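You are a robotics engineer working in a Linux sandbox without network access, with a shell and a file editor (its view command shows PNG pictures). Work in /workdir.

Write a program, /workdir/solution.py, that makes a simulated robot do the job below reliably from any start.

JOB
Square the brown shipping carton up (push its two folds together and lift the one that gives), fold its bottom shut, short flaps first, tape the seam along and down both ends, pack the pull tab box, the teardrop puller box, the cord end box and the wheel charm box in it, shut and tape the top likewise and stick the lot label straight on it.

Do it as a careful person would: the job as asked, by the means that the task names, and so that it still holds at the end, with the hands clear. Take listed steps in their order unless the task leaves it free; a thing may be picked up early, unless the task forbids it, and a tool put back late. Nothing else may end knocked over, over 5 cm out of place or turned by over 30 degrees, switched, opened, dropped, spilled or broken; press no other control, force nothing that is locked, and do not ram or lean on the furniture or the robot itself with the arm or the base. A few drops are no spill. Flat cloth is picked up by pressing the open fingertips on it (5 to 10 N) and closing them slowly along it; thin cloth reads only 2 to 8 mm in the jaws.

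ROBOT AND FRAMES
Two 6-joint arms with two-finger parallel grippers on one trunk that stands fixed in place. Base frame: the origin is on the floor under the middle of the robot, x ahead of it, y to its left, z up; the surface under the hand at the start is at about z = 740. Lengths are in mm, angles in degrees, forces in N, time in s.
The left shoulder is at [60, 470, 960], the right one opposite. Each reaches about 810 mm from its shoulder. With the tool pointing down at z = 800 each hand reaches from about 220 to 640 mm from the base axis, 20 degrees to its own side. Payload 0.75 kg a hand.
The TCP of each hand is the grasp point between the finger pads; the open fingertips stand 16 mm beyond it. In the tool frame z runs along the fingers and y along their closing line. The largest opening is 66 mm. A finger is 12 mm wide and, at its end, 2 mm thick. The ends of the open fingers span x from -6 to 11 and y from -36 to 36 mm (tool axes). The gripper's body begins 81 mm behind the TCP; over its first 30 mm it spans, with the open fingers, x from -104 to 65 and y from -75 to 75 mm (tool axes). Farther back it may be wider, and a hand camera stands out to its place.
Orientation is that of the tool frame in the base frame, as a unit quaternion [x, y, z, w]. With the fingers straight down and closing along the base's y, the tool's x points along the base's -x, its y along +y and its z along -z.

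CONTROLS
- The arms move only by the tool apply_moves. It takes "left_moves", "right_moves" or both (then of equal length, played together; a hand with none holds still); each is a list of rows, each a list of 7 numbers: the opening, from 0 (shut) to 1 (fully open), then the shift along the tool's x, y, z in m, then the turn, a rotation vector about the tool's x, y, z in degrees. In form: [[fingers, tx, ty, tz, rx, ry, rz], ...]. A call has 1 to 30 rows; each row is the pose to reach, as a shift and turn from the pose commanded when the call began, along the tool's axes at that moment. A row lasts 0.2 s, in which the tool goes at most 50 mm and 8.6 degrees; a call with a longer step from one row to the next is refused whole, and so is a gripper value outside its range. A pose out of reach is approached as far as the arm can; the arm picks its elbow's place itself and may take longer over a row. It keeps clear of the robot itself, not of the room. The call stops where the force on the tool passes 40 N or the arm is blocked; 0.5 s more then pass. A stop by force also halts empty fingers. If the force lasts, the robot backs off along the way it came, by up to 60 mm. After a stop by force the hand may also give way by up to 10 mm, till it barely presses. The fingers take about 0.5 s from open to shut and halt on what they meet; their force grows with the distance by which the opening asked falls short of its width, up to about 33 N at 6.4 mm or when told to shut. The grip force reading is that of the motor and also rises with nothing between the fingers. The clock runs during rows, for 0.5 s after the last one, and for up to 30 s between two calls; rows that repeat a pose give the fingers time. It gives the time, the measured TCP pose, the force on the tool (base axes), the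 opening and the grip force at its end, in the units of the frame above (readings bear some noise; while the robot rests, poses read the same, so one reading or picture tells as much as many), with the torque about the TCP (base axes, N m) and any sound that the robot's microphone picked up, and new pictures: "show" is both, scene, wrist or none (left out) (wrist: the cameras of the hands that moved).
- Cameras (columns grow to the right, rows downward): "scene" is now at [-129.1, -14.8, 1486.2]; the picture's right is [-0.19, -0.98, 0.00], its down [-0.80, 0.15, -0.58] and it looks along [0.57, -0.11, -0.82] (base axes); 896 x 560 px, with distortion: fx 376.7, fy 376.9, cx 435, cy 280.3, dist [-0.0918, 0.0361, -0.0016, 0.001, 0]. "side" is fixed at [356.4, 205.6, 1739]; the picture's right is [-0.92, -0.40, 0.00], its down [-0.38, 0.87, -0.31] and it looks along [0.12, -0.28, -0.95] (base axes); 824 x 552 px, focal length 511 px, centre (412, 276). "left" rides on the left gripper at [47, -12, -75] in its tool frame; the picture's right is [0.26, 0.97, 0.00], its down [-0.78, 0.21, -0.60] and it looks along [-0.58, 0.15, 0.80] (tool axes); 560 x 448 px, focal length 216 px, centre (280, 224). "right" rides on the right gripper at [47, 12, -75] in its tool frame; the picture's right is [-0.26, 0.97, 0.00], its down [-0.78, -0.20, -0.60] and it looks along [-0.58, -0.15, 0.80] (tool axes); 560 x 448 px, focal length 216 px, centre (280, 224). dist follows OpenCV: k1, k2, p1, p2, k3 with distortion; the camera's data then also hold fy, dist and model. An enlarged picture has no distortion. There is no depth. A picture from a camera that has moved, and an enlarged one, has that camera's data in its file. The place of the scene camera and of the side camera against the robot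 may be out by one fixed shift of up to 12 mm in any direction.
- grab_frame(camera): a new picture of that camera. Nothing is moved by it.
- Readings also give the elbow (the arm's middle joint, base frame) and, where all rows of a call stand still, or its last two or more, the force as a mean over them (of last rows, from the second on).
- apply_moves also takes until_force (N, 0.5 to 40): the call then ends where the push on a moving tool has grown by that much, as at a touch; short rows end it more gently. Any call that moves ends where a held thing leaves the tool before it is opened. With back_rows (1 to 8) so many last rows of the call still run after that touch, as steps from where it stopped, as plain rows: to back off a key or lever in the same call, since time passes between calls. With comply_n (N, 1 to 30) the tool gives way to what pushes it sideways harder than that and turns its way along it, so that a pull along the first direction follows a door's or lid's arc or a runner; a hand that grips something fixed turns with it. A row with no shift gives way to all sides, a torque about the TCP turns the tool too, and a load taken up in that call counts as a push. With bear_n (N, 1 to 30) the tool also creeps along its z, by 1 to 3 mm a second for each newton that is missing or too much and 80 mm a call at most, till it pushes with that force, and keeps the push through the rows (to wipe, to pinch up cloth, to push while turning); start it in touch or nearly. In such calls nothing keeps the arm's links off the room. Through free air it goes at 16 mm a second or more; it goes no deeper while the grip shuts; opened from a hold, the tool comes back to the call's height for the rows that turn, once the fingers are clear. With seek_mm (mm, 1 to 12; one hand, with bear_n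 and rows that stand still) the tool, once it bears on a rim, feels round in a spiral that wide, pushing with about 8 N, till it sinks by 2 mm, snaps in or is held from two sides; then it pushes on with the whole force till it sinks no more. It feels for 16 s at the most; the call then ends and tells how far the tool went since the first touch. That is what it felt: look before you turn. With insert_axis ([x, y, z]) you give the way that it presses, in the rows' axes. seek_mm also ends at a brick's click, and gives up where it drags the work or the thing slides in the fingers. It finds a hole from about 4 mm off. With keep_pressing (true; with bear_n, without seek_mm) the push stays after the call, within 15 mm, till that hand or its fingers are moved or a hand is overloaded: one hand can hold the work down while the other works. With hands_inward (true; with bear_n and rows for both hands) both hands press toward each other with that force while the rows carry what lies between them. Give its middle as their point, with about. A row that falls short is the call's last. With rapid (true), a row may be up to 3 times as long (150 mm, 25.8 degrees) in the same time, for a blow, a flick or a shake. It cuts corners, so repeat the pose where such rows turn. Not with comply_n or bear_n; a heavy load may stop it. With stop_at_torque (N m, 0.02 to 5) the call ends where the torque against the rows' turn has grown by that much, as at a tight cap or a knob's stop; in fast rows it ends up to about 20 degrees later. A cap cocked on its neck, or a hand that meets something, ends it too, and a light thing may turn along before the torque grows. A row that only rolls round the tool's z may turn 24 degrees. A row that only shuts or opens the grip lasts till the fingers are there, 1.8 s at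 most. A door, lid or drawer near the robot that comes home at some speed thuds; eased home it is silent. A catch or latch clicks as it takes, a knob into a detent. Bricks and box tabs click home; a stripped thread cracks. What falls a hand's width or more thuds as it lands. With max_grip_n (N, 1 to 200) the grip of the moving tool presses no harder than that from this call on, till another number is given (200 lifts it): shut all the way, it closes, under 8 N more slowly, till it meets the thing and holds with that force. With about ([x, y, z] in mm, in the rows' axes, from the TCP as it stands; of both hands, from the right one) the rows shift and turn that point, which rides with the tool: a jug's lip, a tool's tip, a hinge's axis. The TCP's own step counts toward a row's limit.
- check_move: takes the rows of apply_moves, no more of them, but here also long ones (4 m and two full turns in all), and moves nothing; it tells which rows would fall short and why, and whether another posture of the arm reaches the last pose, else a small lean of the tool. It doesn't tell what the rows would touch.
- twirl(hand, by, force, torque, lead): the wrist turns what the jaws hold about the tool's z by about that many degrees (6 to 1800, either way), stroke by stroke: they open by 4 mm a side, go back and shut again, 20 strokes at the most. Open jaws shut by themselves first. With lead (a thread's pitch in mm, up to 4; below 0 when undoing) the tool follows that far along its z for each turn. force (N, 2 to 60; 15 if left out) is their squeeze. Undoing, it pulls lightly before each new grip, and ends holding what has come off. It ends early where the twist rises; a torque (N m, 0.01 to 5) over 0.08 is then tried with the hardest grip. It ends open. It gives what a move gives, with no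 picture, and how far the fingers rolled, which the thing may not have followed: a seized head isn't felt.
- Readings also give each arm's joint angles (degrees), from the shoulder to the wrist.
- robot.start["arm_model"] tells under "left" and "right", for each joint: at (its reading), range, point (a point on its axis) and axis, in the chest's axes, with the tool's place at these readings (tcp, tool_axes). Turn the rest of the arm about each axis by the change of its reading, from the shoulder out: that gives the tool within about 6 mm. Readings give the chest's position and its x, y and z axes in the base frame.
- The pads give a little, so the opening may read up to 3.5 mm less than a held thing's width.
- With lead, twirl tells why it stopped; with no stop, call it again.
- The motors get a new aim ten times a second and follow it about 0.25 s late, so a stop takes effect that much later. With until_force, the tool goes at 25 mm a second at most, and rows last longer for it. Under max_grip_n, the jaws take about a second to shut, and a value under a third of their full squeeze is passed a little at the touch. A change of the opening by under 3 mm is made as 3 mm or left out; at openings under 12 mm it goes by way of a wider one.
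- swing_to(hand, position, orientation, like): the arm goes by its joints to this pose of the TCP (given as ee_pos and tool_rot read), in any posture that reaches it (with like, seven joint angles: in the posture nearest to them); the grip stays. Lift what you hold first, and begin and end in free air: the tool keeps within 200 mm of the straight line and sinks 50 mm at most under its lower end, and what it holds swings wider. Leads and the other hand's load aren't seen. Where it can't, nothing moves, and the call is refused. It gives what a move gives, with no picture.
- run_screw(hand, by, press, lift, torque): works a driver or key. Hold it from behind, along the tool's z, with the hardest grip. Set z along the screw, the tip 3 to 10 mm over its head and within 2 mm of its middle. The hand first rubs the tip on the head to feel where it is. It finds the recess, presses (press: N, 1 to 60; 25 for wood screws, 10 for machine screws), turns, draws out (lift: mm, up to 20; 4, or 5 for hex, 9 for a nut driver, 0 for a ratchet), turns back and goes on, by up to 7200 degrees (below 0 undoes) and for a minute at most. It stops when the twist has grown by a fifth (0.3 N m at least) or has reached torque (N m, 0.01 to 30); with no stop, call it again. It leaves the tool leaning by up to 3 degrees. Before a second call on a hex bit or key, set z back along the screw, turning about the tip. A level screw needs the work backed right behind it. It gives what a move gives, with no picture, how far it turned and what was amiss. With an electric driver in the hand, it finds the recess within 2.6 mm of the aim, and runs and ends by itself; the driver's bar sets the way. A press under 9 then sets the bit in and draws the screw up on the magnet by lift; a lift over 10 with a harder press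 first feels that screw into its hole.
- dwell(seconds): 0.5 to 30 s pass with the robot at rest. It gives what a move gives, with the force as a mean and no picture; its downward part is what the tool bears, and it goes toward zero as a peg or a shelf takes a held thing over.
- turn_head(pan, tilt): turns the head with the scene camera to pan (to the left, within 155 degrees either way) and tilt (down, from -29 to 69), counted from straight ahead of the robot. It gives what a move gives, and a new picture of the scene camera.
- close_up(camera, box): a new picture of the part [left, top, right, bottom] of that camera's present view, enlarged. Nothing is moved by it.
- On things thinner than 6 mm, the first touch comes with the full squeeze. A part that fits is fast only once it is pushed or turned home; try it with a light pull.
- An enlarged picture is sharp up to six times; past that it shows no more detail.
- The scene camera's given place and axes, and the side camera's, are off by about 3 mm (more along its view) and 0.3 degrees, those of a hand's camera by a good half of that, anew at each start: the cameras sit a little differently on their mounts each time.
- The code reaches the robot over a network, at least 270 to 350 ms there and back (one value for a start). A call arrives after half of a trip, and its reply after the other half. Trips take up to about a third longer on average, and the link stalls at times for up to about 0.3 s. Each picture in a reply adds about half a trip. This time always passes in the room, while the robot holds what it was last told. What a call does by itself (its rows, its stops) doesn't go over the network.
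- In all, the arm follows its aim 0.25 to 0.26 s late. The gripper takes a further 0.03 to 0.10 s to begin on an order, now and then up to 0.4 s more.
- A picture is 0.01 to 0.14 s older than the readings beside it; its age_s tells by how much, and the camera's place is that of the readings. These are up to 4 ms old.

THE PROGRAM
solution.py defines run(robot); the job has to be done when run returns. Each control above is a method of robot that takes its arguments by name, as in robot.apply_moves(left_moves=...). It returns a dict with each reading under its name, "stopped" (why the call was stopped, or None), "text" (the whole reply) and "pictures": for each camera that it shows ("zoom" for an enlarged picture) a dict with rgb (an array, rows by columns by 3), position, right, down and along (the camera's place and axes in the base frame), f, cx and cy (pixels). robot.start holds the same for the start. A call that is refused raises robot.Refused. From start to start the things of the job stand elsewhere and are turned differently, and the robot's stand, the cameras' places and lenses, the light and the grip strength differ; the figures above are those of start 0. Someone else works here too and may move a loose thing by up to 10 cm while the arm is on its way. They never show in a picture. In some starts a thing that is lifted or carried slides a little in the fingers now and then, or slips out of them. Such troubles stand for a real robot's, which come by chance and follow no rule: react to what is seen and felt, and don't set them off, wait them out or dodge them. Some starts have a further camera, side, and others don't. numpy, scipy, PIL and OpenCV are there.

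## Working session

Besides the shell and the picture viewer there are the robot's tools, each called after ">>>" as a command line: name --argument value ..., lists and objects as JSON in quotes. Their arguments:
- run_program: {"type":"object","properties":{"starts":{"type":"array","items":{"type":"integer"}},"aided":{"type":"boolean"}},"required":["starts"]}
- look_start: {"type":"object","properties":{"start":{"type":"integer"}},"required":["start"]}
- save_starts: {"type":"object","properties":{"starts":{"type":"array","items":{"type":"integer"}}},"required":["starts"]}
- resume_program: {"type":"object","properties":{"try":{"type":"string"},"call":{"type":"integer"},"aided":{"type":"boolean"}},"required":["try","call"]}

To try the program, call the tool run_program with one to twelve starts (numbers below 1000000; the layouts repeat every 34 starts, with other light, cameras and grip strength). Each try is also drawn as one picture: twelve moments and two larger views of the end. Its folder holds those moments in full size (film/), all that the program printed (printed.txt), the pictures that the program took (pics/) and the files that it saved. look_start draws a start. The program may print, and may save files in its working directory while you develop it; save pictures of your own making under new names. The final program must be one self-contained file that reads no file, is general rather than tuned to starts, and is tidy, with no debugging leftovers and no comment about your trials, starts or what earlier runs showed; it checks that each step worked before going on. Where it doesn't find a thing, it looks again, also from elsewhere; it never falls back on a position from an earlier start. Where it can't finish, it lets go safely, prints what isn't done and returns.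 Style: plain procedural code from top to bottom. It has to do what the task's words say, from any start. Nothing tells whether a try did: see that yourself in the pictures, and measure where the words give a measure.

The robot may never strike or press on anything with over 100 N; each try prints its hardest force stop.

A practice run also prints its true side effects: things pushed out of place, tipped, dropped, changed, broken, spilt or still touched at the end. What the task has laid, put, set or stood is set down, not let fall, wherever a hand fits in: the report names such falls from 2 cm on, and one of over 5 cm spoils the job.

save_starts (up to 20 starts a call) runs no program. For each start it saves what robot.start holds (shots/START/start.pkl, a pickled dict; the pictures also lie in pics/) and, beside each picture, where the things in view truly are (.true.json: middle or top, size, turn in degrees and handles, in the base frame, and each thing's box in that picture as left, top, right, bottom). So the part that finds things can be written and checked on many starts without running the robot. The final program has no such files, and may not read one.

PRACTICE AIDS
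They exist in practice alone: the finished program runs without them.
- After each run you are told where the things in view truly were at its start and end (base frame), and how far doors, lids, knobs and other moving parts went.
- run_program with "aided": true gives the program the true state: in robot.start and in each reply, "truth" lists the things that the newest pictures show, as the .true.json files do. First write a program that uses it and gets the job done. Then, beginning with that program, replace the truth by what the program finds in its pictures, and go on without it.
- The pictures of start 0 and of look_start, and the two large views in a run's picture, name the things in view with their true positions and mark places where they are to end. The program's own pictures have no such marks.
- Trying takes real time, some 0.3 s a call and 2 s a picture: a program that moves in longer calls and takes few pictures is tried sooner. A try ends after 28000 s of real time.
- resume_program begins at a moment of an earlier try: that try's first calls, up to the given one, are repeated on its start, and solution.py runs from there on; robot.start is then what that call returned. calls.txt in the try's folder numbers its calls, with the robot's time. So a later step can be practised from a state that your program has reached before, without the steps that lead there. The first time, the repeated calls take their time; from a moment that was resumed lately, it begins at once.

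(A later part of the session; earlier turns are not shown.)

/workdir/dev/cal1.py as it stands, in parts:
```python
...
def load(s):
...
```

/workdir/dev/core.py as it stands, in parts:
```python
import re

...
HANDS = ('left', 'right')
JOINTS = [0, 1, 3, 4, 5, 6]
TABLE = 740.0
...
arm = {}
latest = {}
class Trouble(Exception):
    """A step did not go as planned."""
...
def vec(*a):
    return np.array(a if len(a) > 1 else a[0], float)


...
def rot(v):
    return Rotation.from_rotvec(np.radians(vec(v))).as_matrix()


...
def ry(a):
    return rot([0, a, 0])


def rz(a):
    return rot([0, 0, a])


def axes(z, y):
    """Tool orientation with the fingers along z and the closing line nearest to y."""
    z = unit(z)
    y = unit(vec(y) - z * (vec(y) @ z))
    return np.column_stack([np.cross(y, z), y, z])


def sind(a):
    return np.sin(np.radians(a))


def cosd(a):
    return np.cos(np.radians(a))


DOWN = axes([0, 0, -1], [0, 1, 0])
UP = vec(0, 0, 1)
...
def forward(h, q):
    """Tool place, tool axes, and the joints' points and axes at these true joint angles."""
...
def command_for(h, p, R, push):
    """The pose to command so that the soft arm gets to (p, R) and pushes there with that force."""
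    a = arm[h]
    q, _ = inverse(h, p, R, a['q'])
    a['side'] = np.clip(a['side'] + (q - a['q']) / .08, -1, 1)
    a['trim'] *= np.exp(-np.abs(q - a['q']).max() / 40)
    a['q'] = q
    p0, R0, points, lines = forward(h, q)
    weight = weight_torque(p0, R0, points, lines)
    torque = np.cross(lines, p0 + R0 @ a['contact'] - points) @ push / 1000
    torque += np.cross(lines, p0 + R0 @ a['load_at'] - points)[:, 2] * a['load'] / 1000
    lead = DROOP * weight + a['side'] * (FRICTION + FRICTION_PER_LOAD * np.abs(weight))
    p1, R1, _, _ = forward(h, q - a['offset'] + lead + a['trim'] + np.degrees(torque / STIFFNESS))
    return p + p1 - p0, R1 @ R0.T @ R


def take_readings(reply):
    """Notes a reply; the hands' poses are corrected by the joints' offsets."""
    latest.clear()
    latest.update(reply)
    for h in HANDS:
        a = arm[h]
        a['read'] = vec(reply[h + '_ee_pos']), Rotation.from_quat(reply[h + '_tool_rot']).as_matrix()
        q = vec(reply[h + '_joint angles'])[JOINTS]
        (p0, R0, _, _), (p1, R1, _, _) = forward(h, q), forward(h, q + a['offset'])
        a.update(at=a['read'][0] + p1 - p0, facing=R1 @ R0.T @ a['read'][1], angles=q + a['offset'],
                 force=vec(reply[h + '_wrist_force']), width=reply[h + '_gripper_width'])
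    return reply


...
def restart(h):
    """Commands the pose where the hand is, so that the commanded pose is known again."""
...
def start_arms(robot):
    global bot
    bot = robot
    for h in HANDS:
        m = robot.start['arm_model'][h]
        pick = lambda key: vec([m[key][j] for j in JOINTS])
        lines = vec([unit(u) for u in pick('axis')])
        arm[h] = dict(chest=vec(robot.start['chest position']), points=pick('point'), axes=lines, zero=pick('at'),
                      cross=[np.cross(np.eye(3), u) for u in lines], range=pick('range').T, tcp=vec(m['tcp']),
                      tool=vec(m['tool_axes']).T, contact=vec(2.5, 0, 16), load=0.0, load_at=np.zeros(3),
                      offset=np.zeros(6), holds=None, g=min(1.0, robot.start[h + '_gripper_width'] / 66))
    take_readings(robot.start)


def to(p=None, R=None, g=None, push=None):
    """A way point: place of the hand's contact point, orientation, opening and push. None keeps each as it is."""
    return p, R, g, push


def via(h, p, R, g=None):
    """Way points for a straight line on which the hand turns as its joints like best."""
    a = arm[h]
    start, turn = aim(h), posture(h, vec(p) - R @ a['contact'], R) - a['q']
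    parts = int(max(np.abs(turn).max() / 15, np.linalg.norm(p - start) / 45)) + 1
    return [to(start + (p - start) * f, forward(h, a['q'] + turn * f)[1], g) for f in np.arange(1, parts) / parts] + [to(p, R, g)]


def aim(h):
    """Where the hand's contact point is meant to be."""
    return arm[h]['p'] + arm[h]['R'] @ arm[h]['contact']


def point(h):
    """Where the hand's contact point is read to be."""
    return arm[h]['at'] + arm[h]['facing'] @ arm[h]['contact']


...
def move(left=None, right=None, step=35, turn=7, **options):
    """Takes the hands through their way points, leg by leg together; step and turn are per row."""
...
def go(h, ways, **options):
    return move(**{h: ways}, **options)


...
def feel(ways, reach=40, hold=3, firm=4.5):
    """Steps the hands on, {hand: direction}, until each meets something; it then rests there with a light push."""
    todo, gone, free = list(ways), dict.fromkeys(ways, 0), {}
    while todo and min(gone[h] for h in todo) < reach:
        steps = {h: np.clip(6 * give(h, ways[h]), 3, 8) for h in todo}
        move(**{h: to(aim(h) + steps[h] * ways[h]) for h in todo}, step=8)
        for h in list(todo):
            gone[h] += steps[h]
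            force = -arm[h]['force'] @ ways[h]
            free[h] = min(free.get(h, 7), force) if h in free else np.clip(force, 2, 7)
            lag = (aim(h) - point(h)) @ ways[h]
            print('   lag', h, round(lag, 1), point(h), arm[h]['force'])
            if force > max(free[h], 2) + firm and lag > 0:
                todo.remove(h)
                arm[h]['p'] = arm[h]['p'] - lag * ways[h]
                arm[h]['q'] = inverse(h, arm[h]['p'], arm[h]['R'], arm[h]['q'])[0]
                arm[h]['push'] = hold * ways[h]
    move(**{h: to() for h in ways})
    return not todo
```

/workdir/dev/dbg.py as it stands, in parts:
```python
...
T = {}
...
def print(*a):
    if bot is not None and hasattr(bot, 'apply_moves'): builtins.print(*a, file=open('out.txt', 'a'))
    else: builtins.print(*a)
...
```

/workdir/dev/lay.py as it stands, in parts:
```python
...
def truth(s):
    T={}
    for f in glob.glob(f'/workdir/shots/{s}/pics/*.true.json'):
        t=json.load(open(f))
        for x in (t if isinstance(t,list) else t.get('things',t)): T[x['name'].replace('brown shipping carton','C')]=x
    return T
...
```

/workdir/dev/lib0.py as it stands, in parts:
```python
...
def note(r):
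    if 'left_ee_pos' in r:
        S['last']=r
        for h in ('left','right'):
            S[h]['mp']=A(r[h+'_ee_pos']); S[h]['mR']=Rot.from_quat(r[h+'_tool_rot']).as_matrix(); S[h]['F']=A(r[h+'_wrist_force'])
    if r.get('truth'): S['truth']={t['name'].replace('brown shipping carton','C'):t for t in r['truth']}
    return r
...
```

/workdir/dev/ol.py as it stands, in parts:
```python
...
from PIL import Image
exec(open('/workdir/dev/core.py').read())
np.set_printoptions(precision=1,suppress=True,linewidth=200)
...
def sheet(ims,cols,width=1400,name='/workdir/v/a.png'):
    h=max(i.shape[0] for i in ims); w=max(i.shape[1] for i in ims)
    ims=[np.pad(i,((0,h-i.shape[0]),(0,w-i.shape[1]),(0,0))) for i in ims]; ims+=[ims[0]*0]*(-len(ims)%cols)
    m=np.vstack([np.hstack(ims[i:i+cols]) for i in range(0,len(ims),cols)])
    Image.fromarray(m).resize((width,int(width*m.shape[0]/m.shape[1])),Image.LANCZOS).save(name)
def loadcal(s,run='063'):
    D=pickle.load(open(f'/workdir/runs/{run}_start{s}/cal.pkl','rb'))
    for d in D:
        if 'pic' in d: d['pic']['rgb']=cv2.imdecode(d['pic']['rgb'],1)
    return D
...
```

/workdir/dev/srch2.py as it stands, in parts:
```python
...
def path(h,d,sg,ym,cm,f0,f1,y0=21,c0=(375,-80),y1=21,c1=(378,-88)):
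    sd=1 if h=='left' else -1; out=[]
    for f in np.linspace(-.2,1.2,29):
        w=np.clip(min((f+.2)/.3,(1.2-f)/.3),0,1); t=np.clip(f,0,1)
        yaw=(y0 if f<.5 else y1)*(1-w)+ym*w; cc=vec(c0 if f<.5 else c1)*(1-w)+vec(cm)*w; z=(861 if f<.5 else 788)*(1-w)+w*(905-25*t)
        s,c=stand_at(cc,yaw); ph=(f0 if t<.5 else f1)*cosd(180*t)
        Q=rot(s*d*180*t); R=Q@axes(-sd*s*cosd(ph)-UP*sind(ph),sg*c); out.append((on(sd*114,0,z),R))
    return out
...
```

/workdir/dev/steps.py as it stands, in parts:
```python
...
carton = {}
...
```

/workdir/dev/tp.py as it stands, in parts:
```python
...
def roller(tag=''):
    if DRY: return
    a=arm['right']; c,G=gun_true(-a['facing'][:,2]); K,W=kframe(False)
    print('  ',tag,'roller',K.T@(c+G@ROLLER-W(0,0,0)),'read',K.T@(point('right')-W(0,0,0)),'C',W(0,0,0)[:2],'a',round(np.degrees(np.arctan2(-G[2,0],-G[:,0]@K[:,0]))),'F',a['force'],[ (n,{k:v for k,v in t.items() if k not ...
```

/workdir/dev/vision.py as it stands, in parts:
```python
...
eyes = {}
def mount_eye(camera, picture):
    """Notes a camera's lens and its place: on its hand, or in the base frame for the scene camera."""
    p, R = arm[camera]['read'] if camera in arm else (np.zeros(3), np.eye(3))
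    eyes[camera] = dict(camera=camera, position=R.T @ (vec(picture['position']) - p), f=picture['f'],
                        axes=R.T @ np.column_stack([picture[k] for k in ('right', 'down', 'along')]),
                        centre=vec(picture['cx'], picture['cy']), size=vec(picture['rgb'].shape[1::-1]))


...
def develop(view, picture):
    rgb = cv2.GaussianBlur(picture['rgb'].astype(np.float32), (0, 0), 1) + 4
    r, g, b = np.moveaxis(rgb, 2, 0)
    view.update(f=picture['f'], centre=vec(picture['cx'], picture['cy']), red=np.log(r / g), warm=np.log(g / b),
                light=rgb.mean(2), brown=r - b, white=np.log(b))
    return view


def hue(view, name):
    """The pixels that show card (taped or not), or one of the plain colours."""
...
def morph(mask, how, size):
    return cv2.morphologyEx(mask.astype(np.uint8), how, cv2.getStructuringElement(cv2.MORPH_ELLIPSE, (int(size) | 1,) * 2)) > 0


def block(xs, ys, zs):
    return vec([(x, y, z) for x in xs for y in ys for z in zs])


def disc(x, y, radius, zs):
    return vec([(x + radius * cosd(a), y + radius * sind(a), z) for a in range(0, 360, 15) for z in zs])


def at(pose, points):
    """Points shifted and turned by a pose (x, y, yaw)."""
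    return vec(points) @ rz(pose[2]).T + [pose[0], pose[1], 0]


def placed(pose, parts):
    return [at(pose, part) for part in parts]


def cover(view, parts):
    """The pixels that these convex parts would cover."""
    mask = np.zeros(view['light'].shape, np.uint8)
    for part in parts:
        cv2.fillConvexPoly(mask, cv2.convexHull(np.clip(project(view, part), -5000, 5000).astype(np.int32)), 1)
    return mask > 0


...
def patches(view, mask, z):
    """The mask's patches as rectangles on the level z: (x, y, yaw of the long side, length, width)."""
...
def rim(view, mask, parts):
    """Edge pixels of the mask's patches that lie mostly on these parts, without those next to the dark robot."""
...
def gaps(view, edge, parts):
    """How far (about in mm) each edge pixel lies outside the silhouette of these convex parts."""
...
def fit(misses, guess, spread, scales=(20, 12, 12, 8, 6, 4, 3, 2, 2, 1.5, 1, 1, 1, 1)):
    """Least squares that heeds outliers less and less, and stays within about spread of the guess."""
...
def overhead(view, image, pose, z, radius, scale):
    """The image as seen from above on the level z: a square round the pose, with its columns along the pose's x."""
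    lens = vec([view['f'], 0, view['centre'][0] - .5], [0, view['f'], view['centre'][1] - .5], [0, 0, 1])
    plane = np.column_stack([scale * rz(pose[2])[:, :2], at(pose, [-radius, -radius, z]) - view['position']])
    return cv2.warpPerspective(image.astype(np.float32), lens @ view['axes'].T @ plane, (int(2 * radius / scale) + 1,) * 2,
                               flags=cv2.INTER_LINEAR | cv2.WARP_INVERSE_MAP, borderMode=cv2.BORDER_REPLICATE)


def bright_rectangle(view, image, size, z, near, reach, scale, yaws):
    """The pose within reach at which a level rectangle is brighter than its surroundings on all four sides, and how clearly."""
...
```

```bash
cd /workdir; python3 - <<'E'
s=open('/workdir/dev/core.py').read()
s=s.replace("    return p + p1 - p0, R1 @ R0.T @ R\n","    return p + p1 - p0 - a['shift'], R1 @ R0.T @ R\n")
s=s.replace("a.update(at=a['read'][0] + p1 - p0, facing","a.update(at=a['read'][0] + p1 - p0 + a['shift'], facing")
s=s.replace("offset=np.zeros(6), holds=None,","offset=np.zeros(6), shift=np.zeros(3), holds=None,")
s=s.replace("""the hands' poses are corrected by the joints' offsets.""","""the hands' poses are corrected by the joints' offsets and the arm's shift.""")
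s=s.replace("            print('   lag', h, round(lag, 1), point(h), arm[h]['force'])\n","")
open('/workdir/dev/core.py','w').write(s)
E
cat > dev/find.py <<'E'


# ---------------------------------------------------------------- finding things

BOXES = {'pull tab box': 'yellow', 'teardrop puller box': 'green', 'cord end box': None, 'wheel charm box': 'red'}
BOX_HEIGHT, LABEL_LEVEL = 34, 815
RESTS = {'left': vec(240, 520, 1040), 'right': vec(240, -520, 1040)}

# The flat carton: x across its folds, y to the left; its upper layer bulges a little.
FLAT_CARTON = [np.column_stack([part[:, :2], np.interp(part[:, 1], [-260, -40, 110], [751.2, 752, 744.2])]) for part in (
    block((-45.5, 45.5), (-260.7, -40, 110.5), [0]), block((-117.2, 117.2), (-257.3, -40, 106), [0]),
    block((-120.7, 120.7), (-257.3, -43), [0]))] + [block((-120.7, 120.7), (-107, 106), [743.6])]

# The red parts of the tape gun, x from its handle to its roller.
GUN_HUB, GUN_HANDLE = disc(38, 9, 36, [796]), block((-153, -24), (-29, -7.5), (757, 781))

seen = {}


def square(near, reach):
    return block((near[0] - reach, near[0] + reach), (near[1] - reach, near[1] + reach), (TABLE, TABLE + 60))


def upper_side(yaw):
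    return (yaw + 90) % 180 - 90


def card(view, parts):
    """The pixels of bare card, without the table's tint beside it."""
    mask = hue(view, 'card') & (view['warm'] < .62)
    inside = mask & cover(view, parts)
    return mask & (view['brown'] > .55 * np.median(view['brown'][inside])) if inside.any() else mask


def outline_pose(view, mask, parts_at, guess, spread):
    """The pose that puts the silhouette of parts_at(pose) on the mask's edge, and the share of the edge that agrees."""
    edge = rim(view, mask, parts_at(guess))
    if len(edge) < 30:
        return guess, 0
    pose = fit(lambda x: gaps(view, edge, parts_at(x)), guess, spread)
    return pose, np.mean(np.abs(gaps(view, edge, parts_at(pose))) < 2.5)


def spot_flat_carton(view, near, reach):
    for x, y, yaw, length, width in patches(view, hue(view, 'card') & (view['warm'] < .62), TABLE + 8):
        if 320 < length < 470 and 200 < width < 330:
            pose = vec(x, y, upper_side(yaw + 90))
            pose[:2] = at(pose, [0, 75, 0])[:2]
            mask = card(view, placed(pose, FLAT_CARTON))
            pose, share = outline_pose(view, mask, lambda x: placed(x, FLAT_CARTON), pose, [50, 50, 20])
            if share > .5:
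                return pose


def spot_gun(view, near, reach):
    red = hue(view, 'red')
    found = patches(view, red, TABLE + 45)
    for hub in (p for p in found if 55 < p[4] <= p[3] < 100):
        for handle in (p for p in found if 90 < p[3] < 190 and p[4] < 65 and 100 < np.linalg.norm(p[:2] - hub[:2]) < 165):
            pose = vec(*hub[:2], np.degrees(np.arctan2(*(hub - handle)[1::-1])) - 12)
            pose[:2] = at(pose, [-38, -9, 0])[:2]
            pose, share = outline_pose(view, red, lambda x: placed(x, [GUN_HUB, GUN_HANDLE]), pose, [30, 30, 15])
            if share > .5:
                return pose


def spot_rectangle(view, size, z, near, reach, yaws):
    pose, clear = bright_rectangle(view, view['white'], size, z, near, reach, 2, yaws)
    if clear > .4:
        pose, clear = bright_rectangle(view, view['white'], size, z, pose, 5, .5, pose[2] + np.arange(-4, 4.1, .5))
        return pose if clear > .5 else None


def spot_label(view, near, reach):
    return spot_rectangle(view, (114, 76), LABEL_LEVEL, near, reach, range(-60, 61, 4))


def spot_box(view, near, reach, colour):
    """A coloured box is told by its colour and placed by its label; the white one by its whole top."""
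    if colour is None:
        return spot_rectangle(view, (90, 52), TABLE + BOX_HEIGHT, near, reach, range(0, 180, 4))
    for patch in patches(view, hue(view, colour), TABLE + 22):
        if 70 < patch[3] < 140 and 40 < patch[4] < 110:
            pose = spot_rectangle(view, (77, 39), TABLE + BOX_HEIGHT, patch, 24, range(0, 180, 4))
            if pose is not None:
                return pose


# For each thing: how to spot it, its radius, and the middle and reach of the part of the table where it belongs.
THINGS = {'flat carton': (spot_flat_carton, 290, (450, -150), 200), 'tape gun': (spot_gun, 190, (480, -500), 200),
          'label': (spot_label, 80, (600, 120), 240),
          **{name: (partial(spot_box, colour=colour), 65, (420, 200), 300) for name, colour in BOXES.items()}}


def rest(*hands):
    move(**{h: [to(vec(*aim(h)[:2], max(aim(h)[2], 1000)))] for h in hands})
    move(**{h: via(h, RESTS[h], DOWN) for h in hands})


def gaze(h, p, target, roll=0):
    """Way points that take a hand to p with its camera on the target."""
    return via(h, p, axes(target - p, np.cross(UP, p - arm[h]['points'][1])) @ rz(roll) @ ry(22)) + [to()]


def find(name):
    """The pose (x, y, yaw) of a thing on the table: where it was, elsewhere, with the arms out of the way, or from a hand."""
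    spot, radius, home, reach = THINGS[name]

    def close(camera, near):
        return None if near is None else spot(look(camera, square(near, radius), 10), near, 16)

    def wide(camera):
        return close(camera, spot(look(camera, square(home, reach + radius / 2), 0), home, reach))

    pose = close('scene', seen.get(name))
    if pose is None:
        pose = wide('scene')
    free = [h for h in HANDS if not arm[h]['holds']]
    if pose is None:
        rest(*free)
        pose = wide('scene')
    for h in sorted(free, key=lambda h: abs(RESTS[h][1] - home[1])):
        if pose is None:
            go(h, gaze(h, (RESTS[h] + vec(*home, 1060)) / 2, vec(*home, TABLE)))
            pose = wide(h)
            rest(h)
    if pose is None:
        raise Trouble(f'the {name} was not found')
    seen[name] = pose
    return pose


def table_edges():
    """The x of the table's front edge and the y of its left edge."""
    view = look('scene', block((170, 750), (-400, 620), [TABLE]), 0)
    top = overhead(view, cv2.GaussianBlur(view['white'], (0, 0), 1.5), (450, 150, 0), TABLE, 450, 3)
    front = 181.5 + 3 * np.diff(np.percentile(top[:210, 60:140], 80, axis=0)).argmax()
    band = int(front / 3) + 10
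    return front, 271.5 + 3 * np.diff(np.percentile(top[190:, band:band + 90], 80, axis=1)).argmin()


# ---------------------------------------------------------------- calibration

# Places and rolls from which each hand's camera views the flat carton.
VIEWS = {'left': [(280, 70, 990, 20), (380, 30, 940, 30), (440, 30, 940, 50), (460, 80, 930, -40), (340, 170, 910, -50),
                  (410, 100, 990, -130), (450, 30, 1020, -160)],
         'right': [(280, -480, 950, -40), (440, -340, 1010, -110), (330, -300, 990, -110), (370, -260, 970, -30),
                   (400, -340, 920, 60), (410, -280, 930, 90), (380, -360, 980, 140)]}

# Unknowns: the carton's pose; each camera's shift and turn on its mount; each arm's joint offsets and shift.
UNKNOWNS = {'scene': slice(3, 9), 'left': slice(9, 24), 'right': slice(24, 39)}
SPREADS = np.r_[[50] * 3, [7] * 3, [.3] * 3, ([1.7] * 3 + [.17] * 3 + [3] * 6 + [6] * 3) * 2]


def sighting(camera, pose):
    """The flat carton's edge in a new picture, and the arm's readings with it."""
    parts = placed(pose, FLAT_CARTON)
    view = look(camera, at(pose, block((-122, 122), (-260, 110), [TABLE + 6])), 50)
    shot = dict(camera=camera, f=view['f'], centre=view['centre'], edge=rim(view, card(view, parts), parts))
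    if camera in arm:
        shot.update(read=arm[camera]['read'], q=vec(latest[camera + '_joint angles'])[JOINTS])
    return shot


def sighting_gaps(shots, x):
    parts, each = placed(x[:3], FLAT_CARTON), []
    for shot in shots:
        camera, error = shot['camera'], x[UNKNOWNS[shot['camera']]]
        p, R = np.zeros(3), np.eye(3)
        if camera in arm:
            (p0, R0, _, _), (p1, R1, _, _) = forward(camera, shot['q']), forward(camera, shot['q'] + error[6:12])
            p, R = shot['read'][0] + p1 - p0 + error[12:], R1 @ R0.T @ shot['read'][1]
        view = dict(shot, position=p + R @ (eyes[camera]['position'] + error[:3]), axes=R @ rot(error[3:6]) @ eyes[camera]['axes'])
        each.append(gaps(view, shot['edge'], parts))
    return each


def calibrate():
    """Brings both arms and all cameras into one frame by viewing the flat carton from many sides."""
    for _ in range(3):
        pose = find('flat carton')
        shots = [sighting('scene', pose)]
        for places in zip(*VIEWS.values()):
            move(*[gaze(h, vec(place[:3]), at(pose, [0, -75, TABLE]), place[3]) for h, place in zip(HANDS, places)])
            shots += [sighting(h, pose) for h in HANDS]
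        rest(*HANDS)
        if np.abs(find('flat carton') - pose).max() > 2:
            continue
        shots = [shot for shot in shots if len(shot['edge']) > 30]
        x = fit(lambda x: np.concatenate(sighting_gaps(shots, x)), np.r_[pose, np.zeros(36)], SPREADS,
                (20, 12, 12, 8, 6, 4, 3, 2, 2, 1.5) + (1,) * 10)
        good = [shot['camera'] for shot, gap in zip(shots, sighting_gaps(shots, x)) if np.median(np.abs(gap)) < 1.5]
        note('calibrated', x, [np.median(np.abs(gap)) for gap in sighting_gaps(shots, x)])
        if 'scene' in good and all(good.count(h) >= 5 for h in HANDS):
            break
    else:
        raise Trouble('the arms and cameras could not be calibrated')
    for camera, eye in eyes.items():
        error = x[UNKNOWNS[camera]]
        eye.update(position=eye['position'] + error[:3], axes=rot(error[3:6]) @ eye['axes'])
        if camera in arm:
            arm[camera].update(offset=error[6:12], shift=error[12:])
    take_readings(dict(latest))
    for h in HANDS:
        restart(h)
    seen['flat carton'] = x[:3]
E
sed -i 's/^import re$/import re\nfrom functools import partial/' dev/core.py
cat > /tmp/a.py <<'E'
exec(open('/workdir/dev/ol.py').read()); exec(open('/workdir/dev/vision.py').read()); exec(open('/workdir/dev/find.py').read())
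import time
class F: pass
ims=[]
for s in (29,4,27,6,15,20,9,21):
    DD=loadcal(s); D={d['tag']:d for d in DD}; f=F(); f.start=D['truth']['start']; start_arms(f); mount_eye('scene',D['scene']['pic']); T=D['truth']['truth']
    big=develop(dict(eyes['scene']),D['table']['pic']); out=[]
    for n,(spot,radius,home,reach) in THINGS.items():
        k={'flat carton':'flat','tape gun':'red tape gun','label':'lot label'}.get(n,n); v=develop(dict(eyes['scene']),D[k]['pic'])
        p=spot(big,home,reach); q=None if p is None else spot(v,p,16)
        if n=='flat carton': t=T['C inside']; tr=vec(*at((*t['top'][:2],t['yaw']+90),[40,0,0])[:2],t['yaw']+90)
        else: tr=vec(*T[k]['centre'][:2],T[k]['yaw']+(90 if n=='label' else 0))
        e=lambda p:None if p is None else vec(*(p-tr)[:2],upper_side(p[2]-tr[2]))
        out.append(f"{n[:2]} {e(q)}")
        if n=='tape gun':
            im=D[k]['pic']['rgb'].copy(); parts=placed(q,[GUN_HUB,GUN_HANDLE]); ed=rim(v,hue(v,'red'),parts)
            for p,g in zip(ed,gaps(v,ed,parts)): cv2.circle(im,tuple(map(int,p)),2,(0,255,0) if abs(g)<1 else (255,0,255) if g>0 else (0,0,255),-1)
            ims.append(im[:,150:750])
    look=lambda *a:big
    print(s,*out,table_edges(),T['label feeder']['centre'][:2],sep='|')
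sheet(ims,4,1400)
E
python3 /tmp/a.py
```

```text
Traceback (most recent call last):
  File "/tmp/a.py", line 20, in <module>
    print(s,*out,table_edges(),T['label feeder']['centre'][:2],sep='|')
                               ~^^^^^^^^^^^^^^^^
KeyError: 'label feeder'
```

View /workdir/v/a.png

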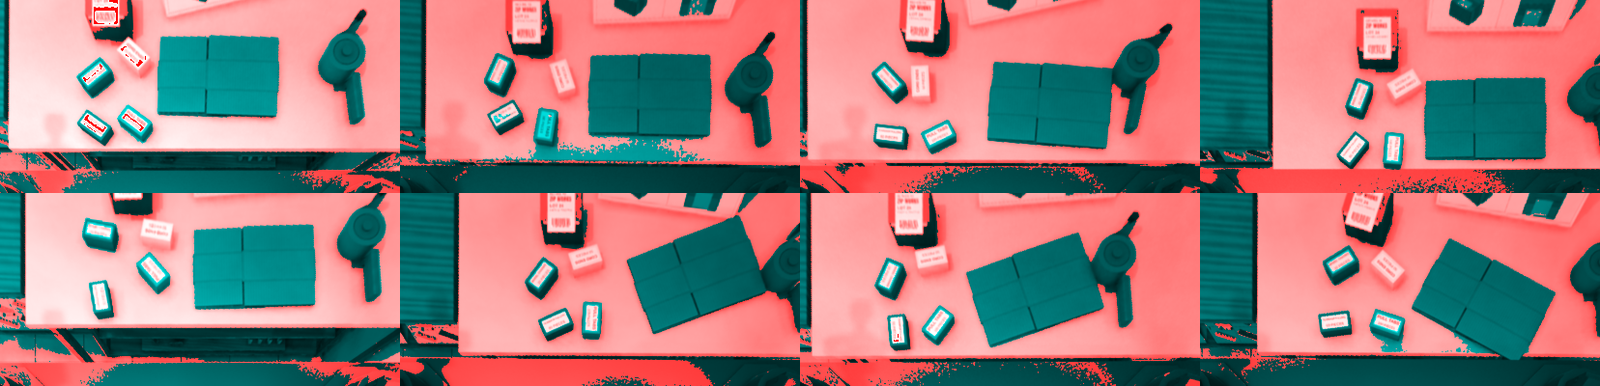

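```bash
cd /workdir; sed -i "s/T\['label feeder'\]\['centre'\]\[:2\]/T['lot label']['centre'][:2]/" /tmp/a.py; python3 /tmp/a.py
```

```text
29|fl [-13.2   6.3   0.2]|ta [-16.2   9.9   0.8]|la [-16.5   3.    0. ]|pu [-11.4   4.2   0. ]|te [-11.5   3.2   0.5]|co [-14.3   3.4   0. ]|wh [-13.4   3.3   0. ]|(np.float64(268.5), np.float64(544.5))|[654.0, 215.0]
4|fl [ 0.7 -5.4  0.1]|ta [-5.1 -4.5  0.5]|la [ 6.5 -6.5  0. ]|pu [ 3.4 -5.  -0.5]|te [ 5.3 -4.5 -1. ]|co [ 3.7 -5.6  0. ]|wh [ 6.4 -5.3 -0.5]|(np.float64(232.5), np.float64(490.5))|[587.0, 166.0]
27|fl [4.6 3.9 0.1]|ta [-0.8  5.9  0.2]|la [4.9 2.7 0. ]|pu [3.5 2.4 0. ]|te [ 3.7  2.8 -0.5]|co [3.4 2.8 0.5]|wh [ 4.3  3.2 -0.5]|(np.float64(232.5), np.float64(547.5))|[594.0, 174.0]
6|fl [-3.7  4.3  0. ]|ta [-6.7  7.3  0.8]|la [-5.  3.  0.]|pu [-4.4  2.7 -0.5]|te [-5.   1.5 -0.5]|co [-5.8  3.3  0. ]|wh [-5.2  2.4  0. ]|(np.float64(214.5), np.float64(346.5))|[554.0, 15.0]
15|fl [-6.8 -1.2  0.2]|ta [-9.2 -0.2  0.6]|la [-6.5 -1.   0. ]|pu [-6.1 -1.7  0.5]|te [-7.5 -1.3  0.5]|co [-7.8 -1.2  0.5]|wh [-7.8 -1.4  0. ]|(np.float64(319.5), np.float64(493.5))|[704.0, 158.0]
20|fl [ 2.2 -5.4  0.1]|ta [-1.6 -5.3  0.9]|la [ 5.5 -6.  -0.5]|pu [ 3.9 -5.4  0. ]|te [ 4.6 -4.9 -0.5]|co [ 4.4 -5.7  0. ]|wh [ 5.2 -5.4 -1. ]|(np.float64(232.5), np.float64(391.5))|[598.0, 69.0]
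9|fl None|ta [-5.6 -4.4  0.5]|la [-6.  -6.   0.5]|pu [-5.3 -6.5  0. ]|te [-5.7 -7.4  0. ]|co [-6.5 -6.8  1. ]|wh [-6.6 -6.9  0. ]|(np.float64(226.5), np.float64(535.5))|[604.0, 215.0]
21|fl [ 3.  -5.7 -0. ]|ta [-1.7 -4.8  0.2]|la [ 8.4 -3.7  0. ]|pu [ 4.5 -2.6  0.5]|te [ 4.9 -1.8 -1. ]|co [ 4.4 -3.6 -1. ]|wh [ 6.3 -3.3 -0.5]|(np.float64(232.5), np.float64(394.5))|[605.0, 58.0]
```

View /workdir/v/a.png

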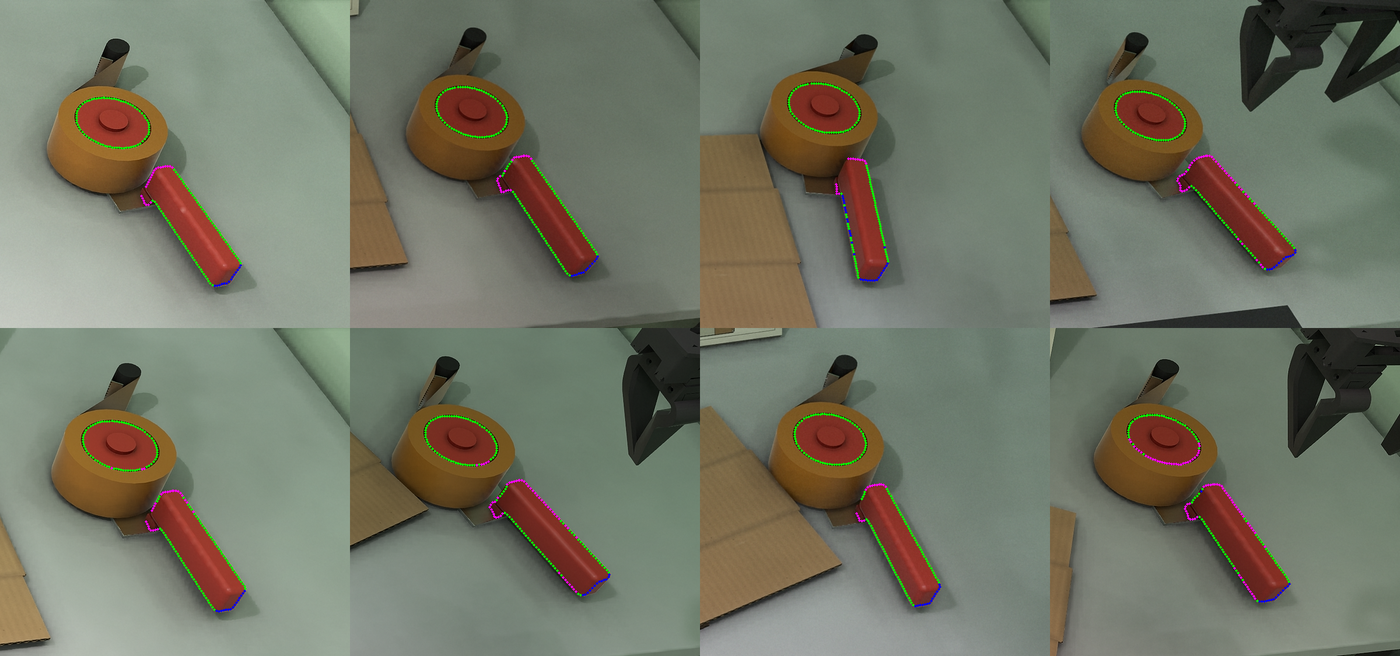

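```bash
cd /workdir; python3 - <<'E'
s=open('/workdir/dev/find.py').read()
s=s.replace("""    for x, y, yaw, length, width in patches(view, hue(view, 'card') & (view['warm'] < .62), TABLE + 8):
""","""    solid = morph(morph(hue(view, 'card') & (view['warm'] < .62), cv2.MORPH_CLOSE, 5), cv2.MORPH_OPEN, view['f'] / 25)
    for x, y, yaw, length, width in patches(view, solid, TABLE + 8):
""")
open('/workdir/dev/find.py','w').write(s)
E
cat > /tmp/a.py <<'E'
exec(open('/workdir/dev/ol.py').read()); exec(open('/workdir/dev/vision.py').read()); exec(open('/workdir/dev/find.py').read())
import time
class F: pass
G=[]
for s in (29,4,27,6,15,20,9,21):
    DD=loadcal(s); D={d['tag']:d for d in DD}; f=F(); f.start=D['truth']['start']; start_arms(f); mount_eye('scene',D['scene']['pic']); T=D['truth']['truth']
    for h in HANDS: mount_eye(h,{**D['truth']['mounts'][h],'rgb':np.zeros((448,560,3))})
    big=develop(dict(eyes['scene']),D['table']['pic']); pose=spot_flat_carton(big,0,0); pose=spot_flat_carton(develop(dict(eyes['scene']),D['flat']['pic']),0,0)
    t=T['C inside']; tr=vec(*at((*t['top'][:2],t['yaw']+90),[40,0,0])[:2],t['yaw']+90); shots=[]
    for d in DD:
        if d['tag'] in('flat','left','right'):
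            cam=d['tag'] if d['tag']!='flat' else 'scene'; v=dict(eyes[cam]); shot=dict(camera=cam)
            if cam!='scene': v.update(position=d['at']+d['facing']@v['position'],axes=d['facing']@v['axes']); shot.update(read=(d['at'],d['facing']),q=d['q'])
            develop(v,d['pic']); parts=placed(pose,FLAT_CARTON); shot.update(f=v['f'],centre=v['centre'],edge=rim(v,card(v,parts),parts)); shots.append(shot)
    t0=time.time(); x=fit(lambda x: np.concatenate(sighting_gaps(shots, x)), np.r_[pose, np.zeros(36)], SPREADS,(20, 12, 12, 8, 6, 4, 3, 2, 2, 1.5) + (1,) * 10)
    print(s,'%.0fs'%(time.time()-t0),x[:3]-tr,'L',x[15:24],'R',x[30:],'worst',max(np.median(np.abs(g)) for g in sighting_gaps(shots,x)).round(1))
    eyes['scene'].update(position=eyes['scene']['position']+x[3:6],axes=rot(x[6:9])@eyes['scene']['axes'])
    tof=lambda n:vec(*at(x[:3],(vec(T[n]['centre'])-[*tr[:2],0])@rz(tr[2]))[:2],T[n]['yaw']+x[2]-tr[2])
    out=[]
    for n in list(BOXES)+['label','tape gun']:
        k={'tape gun':'red tape gun','label':'lot label'}.get(n,n); v=develop(dict(eyes['scene']),D[k]['pic']); q=THINGS[n][0](v,tof(k),16); out.append((q-tof(k))[:2])
    print('     ',*out)
    G.append((v,rim(v,hue(v,'red'),placed(q,[GUN_HUB,GUN_HANDLE])),tof(k)))
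def mk(d): return [disc(d[0],d[1],d[2],[d[3]]),block(d[4:6],d[6:8],d[8:10])]
np.set_printoptions(precision=1)
print(fit(lambda d:np.concatenate([gaps(v,e,placed(p,mk(d))) for v,e,p in G]),[38,9,36,796,-153,-24,-29,-7.5,757,781],[3,3,3,2,5,5,1,1,3,3]))
E
python3 /tmp/a.py
```

```text
29 5s [-1.4  2.2  0.1] L [ 0.2  0.5 -0.4 -0.9 -0.3  0.  -4.   2.   2.6] R [-1.3  0.1  0.   4.2 -0.8  1.  -1.9  0.5  1.6] worst 0.8
      [ 1.8 -0.6] [ 2.1 -1. ] [ 0.1 -1.4] [ 1.1 -1.4] [-0.5 -2.5] [-4.2  2.1]
4 5s [-1.4 -2.4  0.2] L [ 0.5  0.4 -0.3  0.1 -1.2 -3.6 -0.3 -1.5 -1. ] R [-0.   0.2  0.2 -0.7 -0.8 -0.  -3.  -1.1  1.1] worst 0.8
      [ 3.  -0.7] [ 4.7 -1. ] [ 1.6 -1.5] [ 4.5 -2.5] [ 3. -3.] [-6.6  2.1]
27 6s [ 6.9 -0.4  0.2] L [ 1.2  0.2 -0.4 -1.9 -3.7  0.2 -1.5  0.5 -1.4] R [ 1.  -0.   0.  -3.6 -1.9  0.5 -0.8  1.3  0.8] worst 1.0
      [-0.2 -1.2] [ 0.4 -1.1] [-0.5 -1.5] [ 0.7 -1.5] [ 0.9 -2. ] [-6.1  1.6]
6 6s [-2.6 -0.2  0. ] L [-0.5 -0.6 -0.2  1.6  0.8 -0.7 -2.2  4.4 -4.1] R [-0.7 -0.3  0.7  2.3 -0.5 -3.1 -0.5 -2.2  0.1] worst 1.2
      [-0.3 -1.2] [-0.5 -1.8] [-2.  -0.6] [-1.3 -1.6] [-1.5 -1. ] [-2.9  2.4]
15 4s [-4.6  0.4  0.1] L [ 1.1  0.2  0.2 -3.  -0.5 -1.9 -4.2  0.4  1.8] R [ 0.7 -0.1  0.  -1.3  0.5 -0.4 -1.2 -1.1 -2.7] worst 0.8
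      [ 1.3 -1.6] [ 1.  -1.4] [-1.2 -1.3] [-0.6 -2.4] [-1.5 -2. ] [-5.1  2.7]
20 5s [ 3.1 -0.9  0.4] L [-0.7 -0.1 -0.   2.2 -0.5  3.1  1.7 -0.2 -0.9] R [ 0.6  0.2 -0.4 -1.5 -2.6  0.9 -5.7 -2.4 -2.7] worst 1.5
      [ 3.  -0.9] [ 4.  -1.1] [ 1.7 -2.1] [ 3.4 -2.5] [ 2.  -3.5] [-5.   1.5]
9 6s [-0.9 -0.3  0.1] L [ 0.5 -0.   0.  -0.5 -1.7 -3.5 -2.7 -1.  -1.3] R [-1.2  0.1 -0.2  3.4  0.8  1.1  1.8 -1.2 -1.5] worst 1.1
      [-1.1 -1. ] [-1.  -1.7] [-1.7 -1.8] [-1.3 -1.4] [-0.5 -1. ] [-4.1  1.2]
21 6s [-1.2 -0.  -0.3] L [ 0.7  0.4 -0.8 -0.2 -0.4 -0.4  2.5  6.1  0.2] R [-0.3 -0.5 -0.1  2.5 -1.   2.8 -5.8 -5.1 -4. ] worst 0.9
      [ 1.  -1.9] [ 0.3 -2.4] [-1.  -1.8] [-0.6 -2.6] [ 0.1 -1.6] [-3.9  4.3]
[  36.7    8.7   36.5  791.9 -149.9  -23.   -28.    -8.8  753.   780.7]
```

```bash
cd /workdir; python3 - <<'E'
s=open('/workdir/dev/find.py').read()
s=s.replace("disc(38, 9, 36, [796]), block((-153, -24), (-29, -7.5), (757, 781))","disc(37.5, 9, 36.5, [793]), block((-150, -22), (-28.3, -8.6), (754, 781))")
open('/workdir/dev/find.py','w').write(s)
s=open('/workdir/dev/core.py').read()
s=s.replace("""def rz(a):
    return rot([0, 0, a])""","""def rz(a):
    return vec([cosd(a), -sind(a), 0], [sind(a), cosd(a), 0], [0, 0, 1])""")
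open('/workdir/dev/core.py','w').write(s)
E
cat > /tmp/a.py <<'E'
exec(open('/workdir/dev/ol.py').read()); exec(open('/workdir/dev/vision.py').read()); exec(open('/workdir/dev/find.py').read())
sys.path.insert(0,'/workdir/dev'); from lay import truth
class F: pass
L={}
for s in range(34):
    st=pickle.load(open(f'/workdir/shots/{s}/start.pkl','rb')); p=st['pictures']['scene']; T=truth(s)
    K=vec([p['f'],0,p['cx']-.5],[0,p.get('fy',p['f']),p['cy']-.5],[0,0,1]); K2=vec([800,0,800],[0,800,500],[0,0,1])
    m=cv2.initUndistortRectifyMap(K,vec(p.get('dist',[0]*5)),None,K2,(1600,800),cv2.CV_32FC1); q={**p,'rgb':cv2.remap(p['rgb'],*m,cv2.INTER_CUBIC),'f':800,'cx':800.5,'cy':500.5}
    mount_eye('scene',q); v=develop(dict(eyes['scene']),q); look=lambda *a:v
    R={n:spot(v,home,reach) for n,(spot,radius,home,reach) in THINGS.items()}
    if 'lot label' in T: R['label']=vec(*T['lot label']['centre'][:2],T['lot label']['yaw']+90)
    elif 'label feeder' in T: t=T['label feeder']; R['label']=vec(*at((*t['centre'][:2],t['yaw']+90),[-26,0,0])[:2],t['yaw']+90)
    bad=[n for n in BOXES if n in T and (R[n] is None or np.linalg.norm(R[n][:2]-T[n]['centre'][:2])>25)]
    for n in BOXES:
        if n in T: R[n]=vec(*T[n]['centre'][:2],T[n]['yaw'])
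    R['edges']=vec(table_edges()); L[s]=R
    print(s,*[None if R[n] is None else R[n].round().astype(int) for n in ('flat carton','tape gun','label','edges')],bad,[n for n in BOXES if R[n] is None])
pickle.dump(L,open('/workdir/dev/layouts.pkl','wb'))
E
python3 /tmp/a.py
```

```text
0 [ 519 -168   -5] [ 473 -498    6] [645  87  -5] [272 442] ['wheel charm box'] []
1 [ 420 -115   25] None [654 119  12] [286 496] [] []
2 [ 459 -113    2] [ 442 -452   15] [592  98  16] [220 494] ['wheel charm box'] []
3 [469 -88   0] [ 500 -491   10] [654 165   0] [274 500] [] []
4 [ 441 -126   -1] [ 428 -504    6] [587 166   0] [230 490] [] []
5 [ 330 -193   37] [ 392 -587   22] [554 115   0] [212 446] [] []
6 [ 366 -237    0] [ 398 -636   10] [554  15   0] [220 346] [] []
7 [ 411 -154    2] [ 454 -499   17] [575  96  13] [250 446] [] []
8 [ 398 -198   32] [ 461 -634    4] [604  70   3] [238 392] ['teardrop puller box'] []
9 [411 -84  18] [ 469 -396    4] [604 215   0] [226 536] [] []
10 [ 529 -185    4] [ 488 -553    7] [654 115   0] [280 440] [] []
11 [ 514 -161   -8] [ 496 -512    0] [638  75   9] [272 440] [] []
12 [ 487 -140  -26] [ 505 -544  -10] [645 171 -11] [280 488] [] []
13 [470 -87   0] [ 500 -487   10] [654 165   0] [278 496] [] []
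14 [ 479 -134    0] [ 512 -536    9] [654 115   0] [284 446] [] []
15 [ 504 -140    1] [ 546 -539    4] [704 158   1] [320 494] ['wheel charm box'] []
16 [ 464 -140   -1] [ 490 -538   10] [654 115   0] [274 440] ['cord end box'] []
17 [ 358 -105   15] [ 456 -485    5] [598 157  11] [224 490] [] []
18 [ 433 -208    5] [ 437 -598   20] [596  21   8] [232 398] [] []
19 [ 468 -211  -16] [ 444 -618   22] [601  37   0] [236 394] [] []
20 [ 452 -272   20] [ 447 -616   11] [598  69   0] [310 392] [] []
21 [ 436 -239  -28] [ 439 -640    2] [605  58 -18] [338 394] [] []
22 [ 431 -131   16] [ 510 -507   19] [647  98  -1] [280 440] [] []
23 [ 383 -212    0] [ 455 -566   27] [604  65   0] [238 400] [] []
24 [488 -87 -23] [ 450 -491    0] [600 175  -8] [398 538] [] []
25 [ 403 -195    7] [ 436 -566   -4] [603  80  -6] [236 392] [] []
26 [ 472 -137    0] [ 505 -535   10] [654 115   0] [280 440] [] []
27 [ 417 -127   -5] [ 471 -452  -12] [594 174  -3] [232 550] ['pull tab box'] []
28 [ 476 -102   28] [ 522 -530   -2] [640  75 -17] [280 448] [] []
29 [503 -33  -2] [ 496 -487    7] [654 215   0] [280 542] [] []
30 [ 433 -145  -19] [ 458 -539   -6] [599 164   5] [226 496] [] []
31 [ 409 -224    7] [ 447 -593   11] [604  65   0] [224 394] [] []
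32 [ 427 -240   21] [ 449 -631   22] [592  46   6] [220 398] [] []
33 [ 501 -197   -5] [ 482 -545   16] [622 102  -4] [280 434] [] []
```

```bash
cd /workdir; python3 - <<'E'
s=open('/workdir/dev/find.py').read()
a=s.index("    top = overhead(view, cv2.GaussianBlur(view['white']"); b=s.index("\n\n# ---------------------------------------------------------------- calibration")
s=s[:a]+"""    top = overhead(view, np.log(view['light']), (450, 150, 0), TABLE, 450, 3)
    ahead = np.percentile(top[:210, :140], 85, axis=0)
    front = 3 * np.flatnonzero((ahead < np.median(ahead[-30:]) - .4) | (np.arange(140) < 73))[-1] + 3
    leftward = np.percentile(top[190:, front // 3 + 10:front // 3 + 100], 80, axis=1)
    return front, 270 + 3 * np.flatnonzero(np.r_[leftward[3:] < leftward[:-3] - .25, True])[0] + 6
"""+s[b:]
open('/workdir/dev/find.py','w').write(s)
E
cat >> /tmp/a.py <<'E'
E
sed -i 's/^for s in range(34):/br=bright_rectangle\ndef bright_rectangle(*a):\n    r=br(*a); SC.append(round(float(r[1]),2)); return r\nims=[]\nfor s in range(34):\n    SC=[]/; s/^    print(s,\*.*/    print(s,R["edges"].astype(int),end="; ")\n    if bad or R["tape gun"] is None: print("\\n",s,bad,SC); ims.append(q["rgb"][150:550,450:1250])/' /tmp/a.py; echo "sheet(ims,3,1400)" >> /tmp/a.py; python3 /tmp/a.py
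```

```text
0 [282 441]; 
 0 ['wheel charm box'] [0.58, 0.39, 0.87, 0.71, 0.89, 0.74, 0.83, 0.64, 0.24, 0.71, 0.43]
1 [219 492]; 
 1 [] [0.91, 0.8, 0.89, 0.77, 0.88, 0.75, 0.82, 0.62, 0.28, 0.89, 0.79]
2 [231 489]; 
 2 ['wheel charm box'] [0.89, 0.78, 0.87, 0.77, 0.88, 0.78, 0.85, 0.66, 0.08, 0.26]
3 [279 498]; 4 [240 489]; 5 [219 441]; 6 [222 342]; 7 [249 444]; 8 [219 390]; 
 8 ['teardrop puller box'] [0.9, 0.79, 0.9, 0.79, 0.83, 0.64, 0.9, 0.81]
9 [234 291]; 10 [291 438]; 11 [285 435]; 12 [288 483]; 13 [282 492]; 14 [288 444]; 15 [324 489]; 
 15 ['wheel charm box'] [0.88, 0.75, 0.81, 0.64, 0.82, 0.67, 0.78, 0.56, 0.22, 0.38]
16 [282 438]; 
 16 ['cord end box'] [0.91, 0.8, 0.89, 0.79, 0.89, 0.78, 0.7, 0.48, 0.9, 0.82]
17 [234 486]; 18 [243 393]; 19 [246 390]; 20 [219 387]; 21 [219 393]; 22 [291 438]; 23 [219 399]; 24 [219 534]; 25 [219 387]; 26 [285 438]; 27 [237 546]; 
 27 ['pull tab box'] [0.89, 0.75, 0.87, 0.73, 0.81, 0.61, 0.2, 0.86, 0.74]
28 [285 444]; 29 [219 540]; 30 [237 495]; 31 [234 393]; 32 [231 396]; 33 [291 429]; 
```

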